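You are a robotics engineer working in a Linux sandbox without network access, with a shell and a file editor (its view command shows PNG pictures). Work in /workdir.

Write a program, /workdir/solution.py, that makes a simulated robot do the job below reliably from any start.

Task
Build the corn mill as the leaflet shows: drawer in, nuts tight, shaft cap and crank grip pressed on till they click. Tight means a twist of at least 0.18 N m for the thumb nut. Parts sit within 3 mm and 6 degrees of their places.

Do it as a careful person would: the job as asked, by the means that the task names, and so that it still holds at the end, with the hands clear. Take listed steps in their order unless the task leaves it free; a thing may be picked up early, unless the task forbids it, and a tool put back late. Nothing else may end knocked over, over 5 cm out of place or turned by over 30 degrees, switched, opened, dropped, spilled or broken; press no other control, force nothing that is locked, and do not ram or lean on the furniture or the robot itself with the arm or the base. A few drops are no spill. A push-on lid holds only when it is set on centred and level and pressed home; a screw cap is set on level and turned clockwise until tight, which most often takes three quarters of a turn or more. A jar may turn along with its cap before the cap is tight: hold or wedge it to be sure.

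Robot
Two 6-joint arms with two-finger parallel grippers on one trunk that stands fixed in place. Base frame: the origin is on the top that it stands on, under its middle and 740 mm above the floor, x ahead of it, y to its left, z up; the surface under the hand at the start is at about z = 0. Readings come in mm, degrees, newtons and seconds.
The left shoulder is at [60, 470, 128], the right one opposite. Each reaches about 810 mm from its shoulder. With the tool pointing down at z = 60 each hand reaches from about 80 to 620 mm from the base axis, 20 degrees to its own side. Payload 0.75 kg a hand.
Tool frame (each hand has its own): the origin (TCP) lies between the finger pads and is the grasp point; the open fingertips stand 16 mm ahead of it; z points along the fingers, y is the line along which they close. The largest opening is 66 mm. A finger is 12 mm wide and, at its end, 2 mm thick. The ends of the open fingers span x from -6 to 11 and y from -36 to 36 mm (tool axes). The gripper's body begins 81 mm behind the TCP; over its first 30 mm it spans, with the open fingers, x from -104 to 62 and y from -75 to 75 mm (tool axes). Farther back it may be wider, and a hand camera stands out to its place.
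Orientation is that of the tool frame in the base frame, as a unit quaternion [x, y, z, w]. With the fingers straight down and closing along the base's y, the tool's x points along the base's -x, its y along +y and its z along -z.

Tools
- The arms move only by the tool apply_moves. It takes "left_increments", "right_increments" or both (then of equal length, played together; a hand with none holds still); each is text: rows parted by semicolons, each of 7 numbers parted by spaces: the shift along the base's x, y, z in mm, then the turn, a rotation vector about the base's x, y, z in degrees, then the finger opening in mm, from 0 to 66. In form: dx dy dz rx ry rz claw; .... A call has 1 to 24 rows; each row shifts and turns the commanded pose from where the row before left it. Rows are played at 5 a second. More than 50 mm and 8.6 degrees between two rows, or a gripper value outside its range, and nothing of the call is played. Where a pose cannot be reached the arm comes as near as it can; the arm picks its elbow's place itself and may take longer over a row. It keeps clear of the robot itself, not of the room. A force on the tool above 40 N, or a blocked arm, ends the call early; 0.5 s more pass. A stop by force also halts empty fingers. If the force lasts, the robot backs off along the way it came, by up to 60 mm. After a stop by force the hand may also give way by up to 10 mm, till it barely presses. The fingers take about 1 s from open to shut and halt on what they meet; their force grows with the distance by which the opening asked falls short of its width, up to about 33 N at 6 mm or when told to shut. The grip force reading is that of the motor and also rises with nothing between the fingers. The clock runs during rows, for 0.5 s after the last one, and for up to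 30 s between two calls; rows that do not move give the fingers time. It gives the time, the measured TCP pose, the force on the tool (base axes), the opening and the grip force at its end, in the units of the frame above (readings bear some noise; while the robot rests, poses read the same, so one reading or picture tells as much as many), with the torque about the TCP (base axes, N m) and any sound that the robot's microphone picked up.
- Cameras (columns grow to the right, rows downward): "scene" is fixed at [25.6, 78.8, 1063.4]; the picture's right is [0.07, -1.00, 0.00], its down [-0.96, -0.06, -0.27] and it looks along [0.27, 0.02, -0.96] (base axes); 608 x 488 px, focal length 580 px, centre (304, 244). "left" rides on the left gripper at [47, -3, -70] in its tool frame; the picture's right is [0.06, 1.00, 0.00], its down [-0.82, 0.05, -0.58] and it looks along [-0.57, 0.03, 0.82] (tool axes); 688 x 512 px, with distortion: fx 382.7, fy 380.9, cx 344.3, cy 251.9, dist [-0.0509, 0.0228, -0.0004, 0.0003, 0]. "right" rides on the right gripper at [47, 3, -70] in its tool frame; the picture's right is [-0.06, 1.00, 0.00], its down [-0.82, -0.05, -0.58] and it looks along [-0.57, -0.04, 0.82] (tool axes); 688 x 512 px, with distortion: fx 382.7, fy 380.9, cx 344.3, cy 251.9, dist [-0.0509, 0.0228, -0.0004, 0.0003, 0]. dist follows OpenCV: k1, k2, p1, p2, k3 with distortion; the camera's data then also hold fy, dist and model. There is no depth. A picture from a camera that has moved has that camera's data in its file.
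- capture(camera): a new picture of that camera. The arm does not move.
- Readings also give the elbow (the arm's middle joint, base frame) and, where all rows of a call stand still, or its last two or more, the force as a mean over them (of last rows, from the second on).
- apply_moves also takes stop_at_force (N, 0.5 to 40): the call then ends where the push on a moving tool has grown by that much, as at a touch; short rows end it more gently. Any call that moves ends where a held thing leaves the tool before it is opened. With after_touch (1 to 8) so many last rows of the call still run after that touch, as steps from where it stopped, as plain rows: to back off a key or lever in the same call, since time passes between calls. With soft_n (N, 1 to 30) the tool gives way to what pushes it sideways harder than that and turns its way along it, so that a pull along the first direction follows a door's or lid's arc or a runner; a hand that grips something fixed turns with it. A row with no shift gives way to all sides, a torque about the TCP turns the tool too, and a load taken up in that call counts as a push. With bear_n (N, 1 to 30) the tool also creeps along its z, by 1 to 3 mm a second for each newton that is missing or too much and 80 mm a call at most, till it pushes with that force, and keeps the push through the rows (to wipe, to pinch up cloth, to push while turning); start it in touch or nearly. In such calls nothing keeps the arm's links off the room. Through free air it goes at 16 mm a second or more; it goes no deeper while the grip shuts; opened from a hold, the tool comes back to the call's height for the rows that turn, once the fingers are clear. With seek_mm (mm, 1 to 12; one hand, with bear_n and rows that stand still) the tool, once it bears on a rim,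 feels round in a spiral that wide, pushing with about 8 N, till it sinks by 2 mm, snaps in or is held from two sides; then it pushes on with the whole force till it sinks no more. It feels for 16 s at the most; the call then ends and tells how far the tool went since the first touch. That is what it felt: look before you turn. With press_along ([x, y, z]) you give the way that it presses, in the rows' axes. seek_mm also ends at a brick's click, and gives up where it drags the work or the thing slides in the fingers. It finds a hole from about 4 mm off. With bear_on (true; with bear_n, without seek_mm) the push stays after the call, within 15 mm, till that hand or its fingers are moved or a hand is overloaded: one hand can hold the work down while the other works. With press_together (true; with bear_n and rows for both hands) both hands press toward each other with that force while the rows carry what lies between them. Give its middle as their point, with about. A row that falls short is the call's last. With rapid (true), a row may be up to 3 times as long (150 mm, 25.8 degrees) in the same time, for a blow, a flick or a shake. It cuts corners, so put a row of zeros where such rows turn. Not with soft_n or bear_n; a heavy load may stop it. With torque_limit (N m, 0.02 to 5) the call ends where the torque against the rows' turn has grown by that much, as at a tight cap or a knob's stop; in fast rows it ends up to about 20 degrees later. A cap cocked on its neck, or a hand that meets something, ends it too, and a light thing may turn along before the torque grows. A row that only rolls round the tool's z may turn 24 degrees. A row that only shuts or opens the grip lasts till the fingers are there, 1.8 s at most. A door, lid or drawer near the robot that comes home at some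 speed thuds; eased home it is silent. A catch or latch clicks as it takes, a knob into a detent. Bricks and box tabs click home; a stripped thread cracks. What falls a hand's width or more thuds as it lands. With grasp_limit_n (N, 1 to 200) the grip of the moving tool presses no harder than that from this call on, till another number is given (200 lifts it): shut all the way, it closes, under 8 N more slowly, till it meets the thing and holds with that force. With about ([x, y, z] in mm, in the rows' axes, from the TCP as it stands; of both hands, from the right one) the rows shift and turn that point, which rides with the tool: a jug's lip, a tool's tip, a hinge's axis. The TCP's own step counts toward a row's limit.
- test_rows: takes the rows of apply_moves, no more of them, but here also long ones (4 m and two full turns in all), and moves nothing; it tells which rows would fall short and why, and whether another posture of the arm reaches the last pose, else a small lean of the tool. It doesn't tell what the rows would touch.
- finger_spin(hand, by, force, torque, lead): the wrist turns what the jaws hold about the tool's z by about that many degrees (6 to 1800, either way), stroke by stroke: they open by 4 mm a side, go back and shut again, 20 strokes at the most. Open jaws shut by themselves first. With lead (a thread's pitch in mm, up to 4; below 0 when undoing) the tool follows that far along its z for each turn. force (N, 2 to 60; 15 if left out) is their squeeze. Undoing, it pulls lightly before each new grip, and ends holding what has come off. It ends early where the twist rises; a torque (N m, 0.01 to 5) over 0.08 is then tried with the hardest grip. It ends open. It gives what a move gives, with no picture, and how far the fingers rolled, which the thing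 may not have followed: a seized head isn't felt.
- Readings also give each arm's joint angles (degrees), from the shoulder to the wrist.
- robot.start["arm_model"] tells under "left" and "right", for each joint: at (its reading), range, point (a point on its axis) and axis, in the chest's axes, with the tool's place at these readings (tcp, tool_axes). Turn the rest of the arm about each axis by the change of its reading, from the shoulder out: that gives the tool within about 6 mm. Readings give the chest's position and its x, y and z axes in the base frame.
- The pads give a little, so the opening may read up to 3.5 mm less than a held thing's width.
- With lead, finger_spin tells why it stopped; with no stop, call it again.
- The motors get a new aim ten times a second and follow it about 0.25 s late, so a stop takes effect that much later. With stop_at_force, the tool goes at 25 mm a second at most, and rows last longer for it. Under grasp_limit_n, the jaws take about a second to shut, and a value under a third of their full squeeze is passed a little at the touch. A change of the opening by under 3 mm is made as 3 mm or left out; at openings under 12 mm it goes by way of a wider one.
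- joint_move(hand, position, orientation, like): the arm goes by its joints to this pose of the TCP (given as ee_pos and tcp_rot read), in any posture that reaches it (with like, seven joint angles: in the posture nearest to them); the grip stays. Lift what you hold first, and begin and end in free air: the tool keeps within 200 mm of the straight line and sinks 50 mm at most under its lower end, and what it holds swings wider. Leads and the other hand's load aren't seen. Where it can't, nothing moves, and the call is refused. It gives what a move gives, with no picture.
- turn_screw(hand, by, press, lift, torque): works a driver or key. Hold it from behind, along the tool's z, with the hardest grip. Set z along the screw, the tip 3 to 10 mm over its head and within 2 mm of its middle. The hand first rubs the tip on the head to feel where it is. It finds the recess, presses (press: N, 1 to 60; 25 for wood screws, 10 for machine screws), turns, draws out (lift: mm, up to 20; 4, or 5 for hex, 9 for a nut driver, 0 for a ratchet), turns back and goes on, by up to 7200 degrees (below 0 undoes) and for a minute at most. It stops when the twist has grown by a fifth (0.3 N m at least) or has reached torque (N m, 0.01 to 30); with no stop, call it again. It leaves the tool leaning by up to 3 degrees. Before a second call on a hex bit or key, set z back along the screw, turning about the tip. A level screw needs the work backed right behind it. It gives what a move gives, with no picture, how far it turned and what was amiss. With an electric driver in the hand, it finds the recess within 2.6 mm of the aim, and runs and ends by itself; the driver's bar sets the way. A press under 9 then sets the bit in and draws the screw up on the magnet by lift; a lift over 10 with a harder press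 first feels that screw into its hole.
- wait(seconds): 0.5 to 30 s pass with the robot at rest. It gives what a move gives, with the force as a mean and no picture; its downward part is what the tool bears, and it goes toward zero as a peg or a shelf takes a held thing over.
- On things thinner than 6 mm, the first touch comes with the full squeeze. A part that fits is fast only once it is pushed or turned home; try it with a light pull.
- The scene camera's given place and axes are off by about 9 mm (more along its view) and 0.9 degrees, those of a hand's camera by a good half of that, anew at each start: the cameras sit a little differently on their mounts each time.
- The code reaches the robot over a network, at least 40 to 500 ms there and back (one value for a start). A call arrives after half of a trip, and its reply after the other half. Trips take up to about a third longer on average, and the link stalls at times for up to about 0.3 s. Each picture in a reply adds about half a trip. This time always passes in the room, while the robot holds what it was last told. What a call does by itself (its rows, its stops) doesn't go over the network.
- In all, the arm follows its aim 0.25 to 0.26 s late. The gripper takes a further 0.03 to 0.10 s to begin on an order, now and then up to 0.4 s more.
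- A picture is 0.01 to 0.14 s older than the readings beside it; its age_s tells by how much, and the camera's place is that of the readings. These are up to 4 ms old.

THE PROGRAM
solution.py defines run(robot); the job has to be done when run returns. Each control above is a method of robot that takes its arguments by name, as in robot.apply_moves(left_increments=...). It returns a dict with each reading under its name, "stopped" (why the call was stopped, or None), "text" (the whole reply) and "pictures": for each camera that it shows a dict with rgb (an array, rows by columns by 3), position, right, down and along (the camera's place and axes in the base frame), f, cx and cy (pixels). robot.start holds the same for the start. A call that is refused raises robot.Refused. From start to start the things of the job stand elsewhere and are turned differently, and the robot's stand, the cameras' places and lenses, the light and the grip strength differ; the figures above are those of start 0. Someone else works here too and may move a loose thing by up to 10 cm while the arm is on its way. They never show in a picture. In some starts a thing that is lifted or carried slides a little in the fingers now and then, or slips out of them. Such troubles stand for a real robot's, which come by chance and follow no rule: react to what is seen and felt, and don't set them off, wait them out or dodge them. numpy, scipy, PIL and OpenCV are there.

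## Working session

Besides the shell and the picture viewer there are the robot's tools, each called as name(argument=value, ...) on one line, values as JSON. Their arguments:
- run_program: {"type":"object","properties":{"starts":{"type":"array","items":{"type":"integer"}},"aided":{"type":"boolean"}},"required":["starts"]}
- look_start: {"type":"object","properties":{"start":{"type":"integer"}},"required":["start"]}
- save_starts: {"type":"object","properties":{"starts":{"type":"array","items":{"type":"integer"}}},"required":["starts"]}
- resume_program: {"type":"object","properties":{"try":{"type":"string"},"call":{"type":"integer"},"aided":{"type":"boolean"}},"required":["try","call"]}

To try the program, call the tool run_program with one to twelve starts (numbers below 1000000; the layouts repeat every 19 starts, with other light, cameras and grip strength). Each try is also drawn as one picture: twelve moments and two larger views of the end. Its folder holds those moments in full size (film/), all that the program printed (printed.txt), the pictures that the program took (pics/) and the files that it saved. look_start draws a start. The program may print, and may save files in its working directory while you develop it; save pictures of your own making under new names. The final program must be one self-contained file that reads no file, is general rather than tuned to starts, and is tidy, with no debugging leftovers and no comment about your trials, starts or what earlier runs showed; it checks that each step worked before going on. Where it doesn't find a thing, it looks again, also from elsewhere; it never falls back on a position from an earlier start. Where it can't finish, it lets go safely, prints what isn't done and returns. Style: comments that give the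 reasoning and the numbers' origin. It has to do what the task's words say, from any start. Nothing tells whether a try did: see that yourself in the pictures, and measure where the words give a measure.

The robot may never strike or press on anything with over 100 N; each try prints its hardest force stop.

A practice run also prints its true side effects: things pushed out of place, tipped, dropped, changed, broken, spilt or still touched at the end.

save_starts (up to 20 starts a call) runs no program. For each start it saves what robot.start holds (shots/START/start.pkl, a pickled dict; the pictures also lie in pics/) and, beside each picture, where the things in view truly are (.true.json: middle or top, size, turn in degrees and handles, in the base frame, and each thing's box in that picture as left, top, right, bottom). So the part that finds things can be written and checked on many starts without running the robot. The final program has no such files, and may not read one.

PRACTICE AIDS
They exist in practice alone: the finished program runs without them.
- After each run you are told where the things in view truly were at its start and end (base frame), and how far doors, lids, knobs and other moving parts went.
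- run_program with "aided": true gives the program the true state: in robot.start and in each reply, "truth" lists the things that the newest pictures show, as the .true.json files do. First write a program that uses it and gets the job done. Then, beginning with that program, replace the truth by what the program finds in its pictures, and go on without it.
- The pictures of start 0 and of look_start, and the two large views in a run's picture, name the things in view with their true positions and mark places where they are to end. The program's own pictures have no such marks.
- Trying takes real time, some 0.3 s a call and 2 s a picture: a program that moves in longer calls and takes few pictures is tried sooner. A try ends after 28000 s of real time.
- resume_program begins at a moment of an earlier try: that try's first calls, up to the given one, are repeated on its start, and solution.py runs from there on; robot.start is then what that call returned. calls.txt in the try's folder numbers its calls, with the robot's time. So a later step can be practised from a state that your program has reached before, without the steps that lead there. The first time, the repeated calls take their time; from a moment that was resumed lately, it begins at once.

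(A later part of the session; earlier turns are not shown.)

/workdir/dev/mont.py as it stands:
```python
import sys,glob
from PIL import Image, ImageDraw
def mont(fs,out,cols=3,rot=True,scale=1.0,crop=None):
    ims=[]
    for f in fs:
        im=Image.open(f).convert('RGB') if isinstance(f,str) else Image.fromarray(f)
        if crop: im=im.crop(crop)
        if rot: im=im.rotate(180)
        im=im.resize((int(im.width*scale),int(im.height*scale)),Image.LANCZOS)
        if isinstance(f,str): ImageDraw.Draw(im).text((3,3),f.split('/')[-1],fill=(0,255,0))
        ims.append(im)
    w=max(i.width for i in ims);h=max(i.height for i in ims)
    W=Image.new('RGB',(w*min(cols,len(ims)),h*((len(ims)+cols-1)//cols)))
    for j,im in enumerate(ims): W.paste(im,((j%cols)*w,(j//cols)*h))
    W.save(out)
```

```bash
cd /workdir; ls runs | tail -12; for s in 56 58 60; do echo "== $s"; grep -n "TROUBLE\|tight\|crank\|fitted\|drawer gap" runs/026_start$s/notes.txt | cut -c1-200 | head -40; done
```

```text
025_start40
025_start41
025_start42
025_start43
025_start44
026_start45
026_start46
026_start47
026_start48
026_start56
026_start58
026_start60
== 56
19:43 detect crank False [26, 402, -193, 0] [0, 323, -193, 0] [-18, 401, -192, 0]
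27:47 detect crank grip False [28, 270, -64, 0] [-4, 236, 192, 0] [-15, 235, -256, 0]
89:188 drawer gap 3.50 0.63 0.80
92:197 drawer gap 0.00 0.58 0.69
110:223 TROUBLE the spring is no longer where it was
123:281 fitted spring 0.94 46 [-0.0 0.6 -1.8 -0.2 -0.0 -0.0]
141:342 fitted burr shaft 0.82 93 [0.4 0.0 2.0 -0.4 -0.3 -0.0]
159:418 fitted ring burr 0.75 112 [0.2 0.2 -0.4 -0.8 -0.3 -0.0]
174:464 fitted hopper 0.50 99 [-1.1 0.1 -1.7 0.3 0.3 0.0]
188:519 fitted pillar 0.73 69 [-0.4 0.3 -1.1 0.2 0.3 -0.0]
203:578 fitted pillar 0.80 82 [0.3 -0.1 0.3 -0.3 0.2 -0.0]
218:617 fitted bridge 0.98 193 [0.1 0.8 -1.3 -0.1 -0.7 0.2]
221:618 ## STEP 10 tighten the first nut
232:673 fitted thumb nut 0.80 77 [0.2 -0.0 -0.0 -0.0 -0.5 0.0]
257:761 tight [30.0 43.0] 23.90
259:766 fitted thumb nut 0.98 73 [0.1 -0.1 -1.0 -0.3 -0.1 0.0]
262:767 == STATE 10 tighten the first nut 767 t 1241.50
263:767 ## STEP 11 tighten the second nut
274:825 fitted thumb nut 0.83 82 [-0.2 0.1 0.0 0.0 1.3 0.0]
299:916 tight [18.0 26.0 28.0 32.0 31.0 33.0] 24.20
301:921 fitted thumb nut 0.92 66 [0.3 0.2 -0.9 0.3 0.2 0.0]
304:922 == STATE 11 tighten the second nut 922 t 1480.90
316:975 fitted collar 0.78 81 [-0.1 0.8 -2.2 0.2 -0.1 -0.0]
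319:976 ## STEP 13 set the crank on
320:980 sight crank 0.64 86 [-2.5 1.9 -0.1 -0.0 -0.0 0.2] 0.90
321:991 held crank 0.79 98 20.30 [0.0 0.2 0.1 -0.2 -0.5 1.0]
323:1001 sight crank 0.54 64 [2.9 -0.6 0.1 0.0 0.0 -0.4] 0.84
325:1012 held crank 0.69 86 20.30 [0.2 0.1 -0.1 -0.1 -0.1 0.0]
335:1030 crank seat -0.27
337:1032 held crank 0.84 100 20.30 [-1.1 -0.1 -0.0 -0.0 0.2 0.6]
339:1037 fitted crank 0.69 82 [0.3 0.8 -0.5 -0.1 0.1 -0.5]
340:1038 TRUE crank [33.2 -20.2 199.0] [184.0, 213.0] yaw 61.00 tilt 3
341:1038 == STATE 13 set the crank on 1038 t 1662.80
354:1065 ## STEP 15 press the crank grip on
355:1068 sight crank grip 0.81 70 [-1.3 2.3 -0.1 0.0 -0.0 0.0] 1.00
356:1077 held crank grip 0.73 54 28.30 [-0.0 -0.0 -0.1 -0.1 -0.1 0.0]
359:1088 crank 0.69 63 -30.51 [68.7 -40.8 211.9]
360:1091 sight crank grip 0.63 47 [2.3 0.7 -0.0 0.0 0.0 0.0] 0.99
362:1101 held crank grip 0.93 75 28.30 [0.3 0.0 0.1 0.1 -0.0 0.0]
370:1116 TRUE crank grip [69.6 -38.5 211.0] [191.0, 231.0] yaw -178.00 tilt 3
== 58
19:43 detect crank False [24, 409, -297, 0] [0, 332, -298, 0] [-7, 390, -297, 0]
27:47 detect crank grip False [24, 278, -166, 0] [-5, 305, 120, 0] [-7, 275, 106, 0]
99:220 drawer gap 0.50 0.54 0.98
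120:289 fitted spring 0.82 38 [-0.3 0.1 -1.8 0.2 -0.1 0.0]
134:335 fitted burr shaft 0.84 100 [-0.1 0.3 -0.3 0.2 0.0 0.0]
152:401 fitted ring burr 0.72 108 [-0.3 -0.4 -0.4 -0.5 0.2 0.0]
167:449 fitted hopper 0.79 176 [-0.2 0.1 -0.5 0.2 -0.2 0.0]
181:503 fitted pillar 0.81 79 [-0.4 -0.5 1.6 0.1 0.8 0.0]
196:561 fitted pillar 0.83 81 [-0.2 -0.3 -0.4 -0.1 0.1 0.0]
216:618 fitted bridge 0.91 175 [-0.2 0.7 -1.4 -0.3 -0.2 -0.0]
219:619 ## STEP 10 tighten the first nut
230:671 fitted thumb nut 0.74 66 [-0.0 -0.2 -0.1 0.5 -0.0 0.0]
255:757 tight [31.0 35.0] 23.70
257:762 fitted thumb nut 0.81 72 [0.1 -0.2 -0.4 0.1 0.4 0.0]
260:763 == STATE 10 tighten the first nut 763 t 1117.80
261:763 ## STEP 11 tighten the second nut
272:817 fitted thumb nut 0.78 70 [0.2 -0.4 -1.0 -0.1 -0.4 -0.0]
297:909 tight [6.0 0.0 10.0 16.0 23.0 32.0 35.0] 23.70
299:914 fitted thumb nut 0.98 63 [-0.0 -0.2 -1.2 -0.2 -0.4 -0.0]
302:915 == STATE 11 tighten the second nut 915 t 1335.30
314:966 fitted collar 0.84 81 [-0.3 0.4 -1.8 0.4 0.1 0.0]
317:967 ## STEP 13 set the crank on
318:971 sight crank 0.59 80 [-1.1 -2.6 0.3 -0.0 0.0 0.4] 0.97
319:983 held crank 0.70 88 20.20 [-0.4 -0.0 -0.3 0.0 -0.0 0.3]
321:995 sight crank 0.58 113 [0.4 1.4 -0.1 0.0 -0.0 -0.2] 0.40
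323:1007 held crank 0.76 159 20.20 [0.1 -0.0 -0.1 0.1 0.7 0.4]
333:1031 crank seat -0.32
335:1033 held crank 0.84 167 20.20 [0.2 0.1 -0.1 -0.1 0.3 -0.1]
337:1038 fitted crank 0.31 60 [-0.1 0.1 -0.1 0.5 0.5 1.4]
339:1040 fitted crank 0.37 39 [-0.3 -0.1 1.4 -0.7 -0.2 0.7]
340:1041 TRUE crank [32.9 -16.6 199.0] [186.0, 213.0] yaw 61.00 tilt 2
341:1041 == STATE 13 set the crank on 1041 t 1505.70
355:1070 ## STEP 15 press the crank grip on
356:1073 sight crank grip 0.84 77 [1.7 -4.0 0.1 -0.0 -0.0 -0.0] 1.00
357:1083 held crank grip 0.88 70 28.20 [-0.1 -0.0 -0.2 0.1 -0.2 0.0]
360:1095 crank 0.57 58 -28.68 [70.8 -38.9 208.5]
361:1098 sight crank grip 0.91 73 [-1.4 1.1 -0.0 -0.0 -0.0 -0.0] 0.96
363:1109 held crank grip 0.92 67 28.20 [-0.3 0.0 0.1 0.1 -0.4 0.0]
373:1134 TRUE crank grip [67.5 -39.9 212.0] [193.0, 231.0] yaw 106.00 tilt 2
374:1134 == STATE 15 press the crank grip on 1134 t 1629.40
== 60
20:47 detect crank False [20, 404, -197, 0] [-15, 404, -198, 0] [-23, 404, -197, 0]
28:51 detect crank grip False [22, 275, -64, 0] [-5, 288, 202, 0] [-11, 253, -256, 0]
62:107 TROUBLE the drawer is no longer where it was
81:176 drawer gap -1.00 0.55 0.86
98:227 fitted spring 0.76 37 [0.2 -0.1 1.0 0.3 0.1 0.0]
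112:279 fitted burr shaft 0.79 91 [0.3 0.3 1.9 -0.3 -0.4 0.0]
130:346 fitted ring burr 0.73 111 [-0.1 -0.5 -0.2 -0.1 -0.3 -0.0]
149:401 fitted hopper 0.82 174 [-0.3 -0.6 -0.4 -0.3 -0.1 -0.0]
163:461 fitted pillar 0.92 92 [-0.2 -0.0 1.4 0.1 0.6 -0.0]
178:524 fitted pillar 0.80 72 [-0.0 0.7 -0.8 0.3 -0.0 -0.0]
194:576 fitted bridge 0.97 179 [-0.2 -0.2 -0.9 -0.1 -0.3 0.0]
197:577 ## STEP 10 tighten the first nut
208:626 fitted thumb nut 0.76 72 [-0.2 -0.3 -0.2 0.1 0.5 -0.0]
233:724 tight [23.0 24.0 20.0 17.0 12.0 8.0 -5.0 -2.0 9.0 15.0 29.0 32.0 37.0] 24.00
235:729 fitted thumb nut 0.82 74 [0.2 -0.1 -0.3 0.3 0.1 -0.0]
238:730 == STATE 10 tighten the first nut 730 t 1068.70
239:730 ## STEP 11 tighten the second nut
250:781 fitted thumb nut 0.79 72 [0.1 0.1 -1.2 -0.3 -1.1 -0.0]
275:864 tight [35.0] 24.00
277:869 fitted thumb nut 0.94 64 [-0.2 0.3 -0.9 -0.1 -0.4 -0.0]
280:870 == STATE 11 tighten the second nut 870 t 1267.50
292:920 fitted collar 0.85 78 [-0.5 0.2 -1.2 -0.4 -0.5 -0.0]
295:921 ## STEP 13 set the crank on
296:925 sight crank 0.61 81 [-0.3 -0.9 0.2 -0.0 0.0 0.1] 0.96
297:936 held crank 0.69 82 20.20 [0.3 -0.0 -0.6 0.0 0.3 -0.1]
299:949 sight crank 0.55 107 [-2.3 2.8 -0.1 0.0 0.0 -0.3] 0.51
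301:959 held crank 0.72 160 20.20 [0.5 0.2 0.1 -0.5 1.7 0.1]
318:984 crank seat -0.76
320:986 held crank 0.72 149 20.20 [0.3 -0.1 -0.4 -0.0 1.6 0.1]
322:991 fitted crank 0.61 133 [-0.2 -0.4 1.2 2.5 1.8 0.3]
323:992 TRUE crank [32.7 -19.3 199.0] [185.0, 213.0] yaw 60.00 tilt 2
324:992 == STATE 13 set the crank on 992 t 1426.20
337:1023 ## STEP 15 press the crank grip on
338:1026 sight crank grip 0.88 80 [-1.0 -2.7 0.0 0.0 -0.0 -0.0] 1.00
339:1038 held crank grip 0.71 56 28.50 [-0.0 -0.0 -0.1 0.1 -0.3 0.0]
342:1050 crank 0.71 68 -30.08 [69.7 -40.6 208.7]
343:1053 sight crank grip 0.83 62 [-2.2 1.1 0.0 -0.0 -0.0 -0.0] 1.00
345:1066 held crank grip 0.75 57 28.50 [-0.3 0.0 -0.2 0.0 -0.3 0.0]
357:1091 TRUE crank grip [69.5 -38.7 212.0] [192.0, 231.0] yaw 107.00 tilt 2
358:1091 == STATE 15 press the crank grip on 1091 t 1551.20
```

```bash
cd /workdir; for s in 45 46 47 48; do echo "== $s"; grep -n "DROP\|FELL\|STOOD\|FAILED\|LEFT\|TROUBLE" runs/026_start$s/notes.txt | cut -c1-170 | head -60; done
```

```text
== 45
62:102 ## DROP collar
64:116 FELL collar [484.0 -184.0 21.0] tilt 90 yaw -149.00 [-3.0, 45.0]
69:127 TROUBLE the fallen collar cannot be taken
71:127 TROUBLE the fallen collar cannot be taken
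73:127 TROUBLE the fallen collar cannot be taken
75:127 TROUBLE the fallen collar cannot be taken
77:127 TROUBLE the fallen collar cannot be taken
79:127 TROUBLE the fallen collar cannot be taken
80:127 FAILED collar the fallen collar cannot be taken
81:127 ## DROP thumb nut
83:142 FELL thumb nut [330.0 -239.0 12.0] tilt 0 yaw -129.00 [4.0, 20.0]
90:173 STOOD thumb nut [285.0 -2.0 8.0] tilt 0 yaw -100.00 [0.0, 16.0]
94:195 ## DROP ring burr
96:210 FELL ring burr [477.0 -286.0 24.0] tilt 0 yaw -91.00 [4.0, 44.0]
103:240 STOOD ring burr [283.0 0.0 20.0] tilt 0 yaw 30.00 [0.0, 40.0]
107:263 ## DROP shaft cap
109:280 FELL shaft cap [283.0 236.0 13.0] tilt 0 yaw -85.00 [4.0, 21.0]
113:289 STOOD shaft cap [283.0 236.0 13.0] tilt 0 yaw -85.00 [4.0, 21.0]
114:289 ## DROP spring
116:306 FELL spring [233.0 -259.0 12.0] tilt 90 yaw -88.00 [3.0, 22.0]
140:412 STOOD spring [288.0 -19.0 7.0] tilt 180 yaw 180.00 [0.0, 14.0]
144:438 ## DROP crank grip
149:473 FELL crank grip [224.0 17.0 14.0] tilt 80 yaw -123.00 [-9.0, 37.0]
170:570 STOOD crank grip [286.0 -2.0 19.0] tilt 0 yaw -100.00 [0.0, 37.0]
174:595 ## DROP bridge
176:612 FELL bridge [387.0 229.0 10.0] tilt 0 yaw -83.00 [4.0, 16.0]
180:621 STOOD bridge [387.0 229.0 10.0] tilt 0 yaw -83.00 [4.0, 16.0]
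181:621 ## DROP pillar
186:659 FELL pillar [315.0 90.0 7.0] tilt 90 yaw -70.00 [-3.0, 18.0]
197:703 STOOD pillar [285.0 -2.0 39.0] tilt 0 yaw 117.00 [0.0, 78.0]
201:728 ## DROP crank
204:739 TROUBLE the crank slipped out of the right hand
211:783 FELL crank [271.0 -28.0 9.0] tilt 90 yaw -99.00 [-4.0, 22.0]
229:851 STOOD crank [315.0 -23.0 12.0] tilt 0 yaw 53.00 [0.0, 24.0]
233:872 ## DROP burr shaft
238:909 FELL burr shaft [334.0 -75.0 15.0] tilt 90 yaw 91.00 [-1.0, 31.0]
285:1117 TROUBLE not found on the table: burr shaft
330:1322 TROUBLE not found on the table: burr shaft
396:1626 TROUBLE not found on the table: burr shaft
425:1761 STOOD burr shaft [285.0 -4.0 63.0] tilt 0 yaw 136.00 [0.0, 126.0]
429:1783 ## DROP hopper
431:1798 FELL hopper [279.0 275.0 36.0] tilt 0 yaw -61.00 [4.0, 68.0]
435:1807 STOOD hopper [279.0 275.0 36.0] tilt 0 yaw -61.00 [4.0, 68.0]
== 46
58:101 TROUBLE the mill is not seen after sliding it
67:111 ## DROP burr shaft
69:126 FELL burr shaft [538.0 -240.0 63.0] tilt 0 yaw -105.00 [0.0, 126.0]
76:161 STOOD burr shaft [316.0 1.0 63.0] tilt 0 yaw -90.00 [0.0, 126.0]
80:182 ## DROP crank
85:221 FELL crank [344.0 -55.0 9.0] tilt 174 yaw 39.00 [-8.0, 26.0]
103:298 STOOD crank [301.0 36.0 12.0] tilt 0 yaw -148.00 [0.0, 24.0]
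105:301 FAILED crank the crank is no longer where it was
106:302 LEFT crank [389.0 21.0 12.0] tilt 0 yaw -159.00 [0.0, 24.0]
107:302 ## DROP crank grip
112:343 FELL crank grip [266.0 53.0 14.0] tilt 80 yaw -129.00 [-10.0, 38.0]
123:387 STOOD crank grip [299.0 5.0 19.0] tilt 0 yaw 109.00 [0.0, 37.0]
127:408 ## DROP ring burr
129:422 FELL ring burr [438.0 -263.0 24.0] tilt 0 yaw -87.00 [4.0, 44.0]
136:452 STOOD ring burr [318.0 1.0 20.0] tilt 0 yaw -57.00 [0.0, 40.0]
140:474 ## DROP thumb nut
145:510 FELL thumb nut [329.0 -92.0 8.0] tilt 0 yaw -126.00 [0.0, 16.0]
152:538 STOOD thumb nut [315.0 0.0 8.0] tilt 0 yaw -114.00 [0.0, 16.0]
156:561 ## DROP pillar
161:602 FELL pillar [308.0 77.0 7.0] tilt 90 yaw 10.00 [-3.0, 18.0]
172:650 STOOD pillar unseen
176:672 ## DROP spring
181:712 FELL spring [384.0 -12.0 8.0] tilt 90 yaw -93.00 [-2.0, 19.0]
189:734 TROUBLE the spring slipped out of the left hand
195:770 STOOD spring [318.0 2.0 7.0] tilt 0 yaw 164.00 [0.0, 14.0]
199:791 ## DROP shaft cap
201:805 FELL shaft cap [130.0 188.0 9.0] tilt 90 yaw -144.00 [-2.0, 21.0]
206:813 TROUBLE the fallen shaft cap cannot be taken
208:813 TROUBLE the fallen shaft cap cannot be taken
210:813 TROUBLE the fallen shaft cap cannot be taken
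212:813 TROUBLE the fallen shaft cap cannot be taken
214:813 TROUBLE the fallen shaft cap cannot be taken
216:813 TROUBLE the fallen shaft cap cannot be taken
217:813 FAILED shaft cap the fallen shaft cap cannot be taken
218:813 ## DROP bridge
220:827 FELL bridge [438.0 234.0 10.0] tilt 0 yaw -74.00 [4.0, 16.0]
224:836 STOOD bridge [438.0 234.0 10.0] tilt 0 yaw -74.00 [4.0, 16.0]
225:836 ## DROP collar
230:873 FELL collar unseen
234:882 STOOD collar unseen
235:882 ## DROP hopper
237:901 FELL hopper unseen
275:1082 TROUBLE the hopper cannot be stood up
331:1359 TROUBLE not found on the table: hopper
355:1463 TROUBLE not found on the table: hopper
380:1571 TROUBLE not found on the table: hopper
405:1679 TROUBLE not found on the table: hopper
430:1787 TROUBLE not found on the table: hopper
431:1787 FAILED hopper not found on the table: hopper
432:1788 LEFT hopper unseen
== 47
62:102 ## DROP collar
67:140 FELL collar [313.0 -94.0 15.0] tilt 180 yaw 104.00 [4.0, 26.0]
72:152 TROUBLE the collar is no longer where it was
76:163 TROUBLE the collar is no longer where it was
80:174 TROUBLE the collar is no longer where it was
84:185 TROUBLE the collar is no longer where it was
88:196 TROUBLE the collar is no longer where it was
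92:207 TROUBLE the collar is no longer where it was
93:207 FAILED collar the collar is no longer where it was
94:208 LEFT collar [313.0 -94.0 15.0] tilt 180 yaw 104.00 [4.0, 26.0]
95:208 ## DROP crank
97:225 FELL crank [339.0 -254.0 16.0] tilt 0 yaw -86.00 [4.0, 28.0]
104:255 STOOD crank [252.0 -20.0 12.0] tilt 0 yaw -61.00 [0.0, 24.0]
108:276 ## DROP bridge
110:292 FELL bridge [395.0 296.0 16.0] tilt 90 yaw -26.00 [4.0, 28.0]
115:300 TROUBLE the fallen bridge cannot be taken
117:300 TROUBLE the fallen bridge cannot be taken
119:300 TROUBLE the fallen bridge cannot be taken
121:300 TROUBLE the fallen bridge cannot be taken
123:300 TROUBLE the fallen bridge cannot be taken
125:300 TROUBLE the fallen bridge cannot be taken
126:300 FAILED bridge the fallen bridge cannot be taken
127:300 ## DROP spring
129:318 FELL spring [222.0 -234.0 12.0] tilt 90 yaw 131.00 [1.0, 24.0]
139:362 STOOD spring [287.0 14.0 7.0] tilt 0 yaw 121.00 [0.0, 14.0]
143:387 ## DROP burr shaft
148:420 FELL burr shaft [371.0 -69.0 16.0] tilt 90 yaw -130.00 [-3.0, 35.0]
188:611 TROUBLE the fallen burr shaft cannot be taken
190:611 TROUBLE the fallen burr shaft cannot be taken
192:611 TROUBLE the fallen burr shaft cannot be taken
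194:611 TROUBLE the fallen burr shaft cannot be taken
196:611 TROUBLE the fallen burr shaft cannot be taken
198:611 TROUBLE the fallen burr shaft cannot be taken
199:611 FAILED burr shaft the fallen burr shaft cannot be taken
200:611 ## DROP ring burr
202:627 FELL ring burr [439.0 -231.0 24.0] tilt 0 yaw -63.00 [4.0, 44.0]
209:656 STOOD ring burr [287.0 2.0 20.0] tilt 0 yaw -35.00 [0.0, 40.0]
213:674 ## DROP shaft cap
215:693 FELL shaft cap [208.0 422.0 13.0] tilt 90 yaw -48.00 [1.0, 25.0]
239:782 STOOD shaft cap [293.0 15.0 9.0] tilt 0 yaw 6.00 [0.0, 17.0]
243:802 ## DROP hopper
245:818 FELL hopper [89.0 277.0 36.0] tilt 75 yaw 49.00 [-22.0, 93.0]
276:955 TROUBLE not found on the table: hopper
301:1069 TROUBLE not found on the table: hopper
326:1180 TROUBLE not found on the table: hopper
351:1294 TROUBLE not found on the table: hopper
375:1401 TROUBLE not found on the table: hopper
400:1518 TROUBLE not found on the table: hopper
401:1518 FAILED hopper not found on the table: hopper
402:1519 LEFT hopper [193.0 -49.0 39.0] tilt 170 yaw -159.00 [0.0, 78.0]
403:1519 ## DROP pillar
408:1556 FELL pillar [254.0 13.0 7.0] tilt 90 yaw -129.00 [-3.0, 18.0]
419:1599 STOOD pillar [300.0 13.0 39.0] tilt 180 yaw 25.00 [0.0, 78.0]
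420:1599 ## DROP crank grip
425:1642 FELL crank grip unseen
431:1650 TROUBLE the fallen crank grip cannot be taken
434:1650 TROUBLE the fallen crank grip cannot be taken
437:1650 TROUBLE the fallen crank grip cannot be taken
440:1650 TROUBLE the fallen crank grip cannot be taken
443:1650 TROUBLE the fallen crank grip cannot be taken
== 48
98:170 ## DROP bridge
100:184 FELL bridge [349.0 229.0 10.0] tilt 0 yaw -82.00 [4.0, 16.0]
104:193 STOOD bridge [349.0 229.0 10.0] tilt 0 yaw -82.00 [4.0, 16.0]
105:193 ## DROP ring burr
110:228 FELL ring burr unseen
117:251 STOOD ring burr unseen
118:251 ## DROP pillar
120:265 FELL pillar unseen
125:273 TROUBLE the fallen pillar cannot be taken
127:273 TROUBLE the fallen pillar cannot be taken
129:273 TROUBLE the fallen pillar cannot be taken
131:273 TROUBLE the fallen pillar cannot be taken
133:273 TROUBLE the fallen pillar cannot be taken
135:273 TROUBLE the fallen pillar cannot be taken
136:273 FAILED pillar the fallen pillar cannot be taken
137:273 ## DROP hopper
139:290 FELL hopper unseen
178:474 TROUBLE not found on the table: hopper
207:598 TROUBLE not found on the table: hopper
235:718 TROUBLE not found on the table: hopper
265:846 TROUBLE not found on the table: hopper
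294:970 TROUBLE not found on the table: hopper
323:1094 TROUBLE not found on the table: hopper
324:1094 FAILED hopper not found on the table: hopper
325:1095 LEFT hopper unseen
326:1095 ## DROP crank
331:1134 FELL crank unseen
342:1176 STOOD crank unseen
346:1201 ## DROP burr shaft
349:1218 TROUBLE the right hand cannot reach [270.  -0. 126.]
350:1218 TROUBLE the right hand has no free way to [270.  -0. 135.]
351:1218 TROUBLE the right hand has no free way to [270.  -0. 135.]
352:1218 TROUBLE the right hand has no free way to [270.  -0. 135.]
353:1218 TROUBLE the right hand has no free way to [270.  -0. 135.]
354:1218 TROUBLE the right hand has no free way to [270.  -0. 135.]
355:1218 FAILED burr shaft the right hand has no free way to [270.  -0. 135.]
356:1218 ## DROP thumb nut
357:1218 FAILED thumb nut the right hand has no free way to [270.  -0. 135.]
358:1218 ## DROP collar
359:1218 FAILED collar the right hand has no free way to [270.  -0. 135.]
360:1218 ## DROP shaft cap
361:1218 FAILED shaft cap the right hand has no free way to [270.  -0. 135.]
362:1218 ## DROP spring
363:1218 FAILED spring the right hand has no free way to [270.  -0. 135.]
364:1218 ## DROP crank grip
365:1218 FAILED crank grip the right hand has no free way to [270.  -0. 135.]
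```

```bash
cd /workdir; cat dev/build.py; cat dev/devsol.py; cat solution.py; wc -l src/*; cat dev/devlib.py | head -120
```

```text
import glob,re,sys
s=open('/workdir/src/00_head.txt').read()+''.join(open(f).read() for f in sorted(glob.glob('/workdir/src/[1-9]*.py')))
s=re.sub(r'(?m)^ *note\(.*\n( {13}view=.*\n)?','',s)
assert 'note(' not in s
compile(s,'solution','exec'); open(sys.argv[1] if len(sys.argv)>1 else '/workdir/solution.py','w').write(s); print(len(s.splitlines()),'lines')
import sys; sys.path.insert(0,'/workdir/dev')
from devlib import *
def tell_step(job,rb,thing):
    T=rb.capture(camera='scene').get('truth',[]); B=truth_of(T,'mill body')
    if B and isinstance(thing,Thing):
        for t in T:
            if t['name']==NAMES.get(thing.kind.name,thing.kind.name): note('TRUE',t['name'],carry(inverse(B[0]),t['centre']),t['foot_top_z'],'yaw',wrap(t['yaw']-yaw_of(B[0])),'tilt',t['tilt'])
def run_dev(robot,first=0,last=99,state=None,hook=None):
    if state: state=glob.glob('/workdir/runs/'+state.replace('/','*/'))[0]
    rb=Log(robot,int(state.split('_')[-1][:-4]) if state else 0); k=-1
    try:
        job=restore(state,rb) if state else Job(rb)
        if hook: hook(job,rb)
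        for k,(name,*step) in enumerate(job.steps()):
            if first<=k<=last:
                note('## STEP',k,name); job.attempt(*step); tell_step(job,rb,step[-1] if k==16 else step[1] if len(step)>1 else None); keep(job,f'{k} {name}')
        print('done')
    except Exception:
        s=traceback.format_exc(); note('EXC',s.splitlines()[-1]); open('exc.txt','w').write(s); print('step',k,s.splitlines()[-1][:150])
    rb.save()
def exp(robot,state,f):
    base=int(state.split('_')[-1][:-4]); rb=Log(robot,base)
    try: f(restore(glob.glob('/workdir/runs/'+state.replace('/','*/'))[0],rb),rb)
    except Exception:
        s=traceback.format_exc(); note('EXC',s.splitlines()[-1]); open('exc.txt','w').write(s); print(s[-500:])
    rb.save()
import sys,os; sys.path.insert(0,'/workdir/dev')
from drops import *
def run(robot):
    n=int(os.getcwd().split('start')[-1])
    if n<49: drops(robot,n)
    else: run_dev(robot)
     8 src/00_head.txt
    87 src/10_geom.py
   160 src/20_solids.py
   232 src/30_view.py
    99 src/40_parts.py
   209 src/50_arm.py
   104 src/55_room.py
   108 src/60_survey.py
   126 src/70_bench.py
   175 src/72_look.py
   268 src/75_find.py
   226 src/78_hands.py
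   137 src/79_stand.py
   428 src/80_job.py
    17 src/90_run.py
  2384 total
import sys,glob,pickle,json,time,os,io,traceback
sys.path.insert(0,'/workdir/dev')
NOTES=[]; CTX={}
def fmt(x):
    if isinstance(x,np.ndarray): return '['+' '.join(f'{v:.1f}' for v in x.ravel())+']'
    if isinstance(x,(float,np.floating)): return f'{x:.2f}'
    return str(x)[:110]
def note(*a,view=None,items=None):
    rb=CTX.get('robot'); n=(len(rb.L)-1+rb.base) if rb else 0
    line=f'{n} '+' '.join(fmt(x) for x in a)
    if view is not None and rb:
        os.makedirs('dbg',exist_ok=True); k=len(NOTES); NOTES.append(1)
        with open('fits.pkl','ab') as f: pickle.dump(dict(name=a[0],n=n,i=len(rb.L)-1,place=view.place,tool=getattr(view,'tool',None),hand=view.arm.hand if hasattr(view,'arm') else None,width=view.arm.width if hasattr(view,'arm') else None,found=[i[1] for i in items],args=a[1:]),f)
        cv2.imwrite(f'dbg/{n:04d}_{k:03d}_{str(a[0]).replace(" ","_")}.jpg',draw(view,[(i[0],i[1],(0,255,0),i[2]) for i in items],2,gam=.75)[:,:,::-1],[1,88])
    if rb:
        with open('notes.txt','a') as f: f.write(line+'\n')
    else: print(line)
for f in sorted(glob.glob(os.environ.get('SRC','/workdir/src')+'/[1-8]*.py')):
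    exec(compile(open(f).read(),f,'exec'))
from mont import mont
np.set_printoptions(precision=2,suppress=True,linewidth=200)
class Log:
    def __init__(s,robot,base=0):
        s.r=robot; s.L=[('start',{},robot.start)]; s.start=robot.start; s.Refused=robot.Refused; s.base=base; CTX['robot']=s
    def __getattr__(s,n):
        def f(**k):
            o=getattr(s.r,n)(**k); s.L.append((n,k,o)); return o
        return f
    def save(s):
        for n,k,o in s.L:
            for p in o.get('pictures',{}).values(): p['rgb']=cv2.imencode('.png',np.asarray(p['rgb']))[1]
        pickle.dump(s.L,open('log.pkl','wb'))
def load(run):
    L=pickle.load(open(glob.glob(f'/workdir/runs/{run}*/log.pkl')[0],'rb'))
    for n,k,o in L:
        for p in o.get('pictures',{}).values():
            if p['rgb'].ndim<3: p['rgb']=cv2.imdecode(p['rgb'],1)
    return L
KINDS={k.name:k for k in list(globals().values()) if isinstance(k,Kind)}
class P(pickle.Pickler):
    def persistent_id(s,o): return o.name if isinstance(o,Kind) else 'robot' if isinstance(o,Log) else None
def keep(job,name):
    rb=CTX['robot']; n=len(rb.L)-1+rb.base
    with open(f'state_{n}.pkl','wb') as f: P(f).dump(job)
    note('== STATE',name,n,'t',job.left.reply['time_s'])
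def restore(path,robot):
    class U(pickle.Unpickler):
        def persistent_load(s,i): return robot if i=='robot' else KINDS[i]
    return U(open(path,'rb')).load()
NAMES={'mill body':'mill body','drawer':'meal drawer','spring':'burr spring','pillar':'brass pillar','bridge':'mill bridge','collar':'shaft collar','burr tray':'mill burr tray','drawer tray':'mill drawer tray'}
FIX={'mill body':pose(at=(0,-3,0)),'crank':upright(0,39,0,-90),'bridge':upright(0,0,0,90),'burr tray':upright(0,0,0,90),'drawer tray':upright(0,0,0,90)}
def truth_of(things,name):
    return [upright(t['centre'][0],t['centre'][1],t['foot_top_z'][0],t['yaw'])@FIX.get(name,np.eye(4)) for t in things if t['name']==NAMES.get(name,name)]
def layout_truth(start):
    B=truth_of(start['truth'],'mill body')[0]
    for s in range(19):
        T=max((json.load(open(f))['things'] for f in glob.glob(f'/workdir/shots/{s}/pics/*.true.json')),key=len)
        if np.abs(gap(truth_of(T,'mill body')[0],B)).max()<3: return T
def fill_from_truth(job,start):
    T=layout_truth(start); used={}
    job.trays[0].place=truth_of(T,'burr tray')[0]
    for t in [job.mill]+job.parts:
        k=used[t.kind.name]=used.get(t.kind.name,-1)+1; t.place=truth_of(T,t.kind.name)[k]
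    job.trays[1].place=levelled(job.parts[7].place@pose(at=(-50,70,0)),0)
def tell(job,robot,names=None):
    o=robot.capture(camera='scene'); T=o.get('truth',[]); B=truth_of(T,'mill body')
    for t in T:
        if B and t['name']!='mill body' and np.hypot(*(np.array(t['centre'])-B[0][:3,3])[:2])<110 and (not names or NAMES.get(names,names)==t['name']):
            note('TRUE',t['name'],carry(inverse(B[0]),t['centre']),t['foot_top_z'],'yaw',wrap(t['yaw']-yaw_of(B[0])),'tilt',t['tilt'])
def draw(view,items,scale=2,crop=None,gam=0.7,pad=25):
    im=(255*(view.rgb/255)**gam).astype('uint8')
    im=cv2.resize(im,None,fx=scale,fy=scale,interpolation=cv2.INTER_CUBIC); allp=[]
    for it in items:
        sh,pl=it[:2]; col=it[2] if len(it)>2 else (0,255,0)
        p,r,w=view.outline(sh,pl,it[3] if len(it)>3 else (),4.0)
        px=view.project(carry(pl,p)); allp.append(px)
        for q in (px+.5)*scale-.5: cv2.circle(im,tuple(np.rint(q*16).astype(int)),12,col,-1,cv2.LINE_AA,4)
    if crop=='auto':
        a=np.vstack(allp)
        if len(a)==0: return im
        lo=np.maximum(a.min(0)-pad,0).astype(int); hi=(a.max(0)+pad).astype(int); crop=(lo[0],lo[1],hi[0],hi[1])
    if crop: im=im[int(crop[1]*scale):int(crop[3]*scale),int(crop[0]*scale):int(crop[2]*scale)]
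    return np.ascontiguousarray(im)
def tiles(ims,out,size=440,cols=4):
    o=[]
    for im in ims:
        s=size/max(im.shape[:2]); o.append(cv2.resize(im,None,fx=s,fy=s,interpolation=cv2.INTER_AREA if s<1 else cv2.INTER_CUBIC))
    mont(o,out,cols=cols,rot=False)
_snap=snap
def snap(arm):
    v=_snap(arm); rb=CTX.get('robot')
    if rb:
        with open('fits.pkl','ab') as f: pickle.dump(dict(name='snap',n=len(rb.L)-1+rb.base,i=len(rb.L)-1,place=v.place,tool=v.tool,hand=arm.hand,width=arm.width,found=[],args=()),f)
    return v
```

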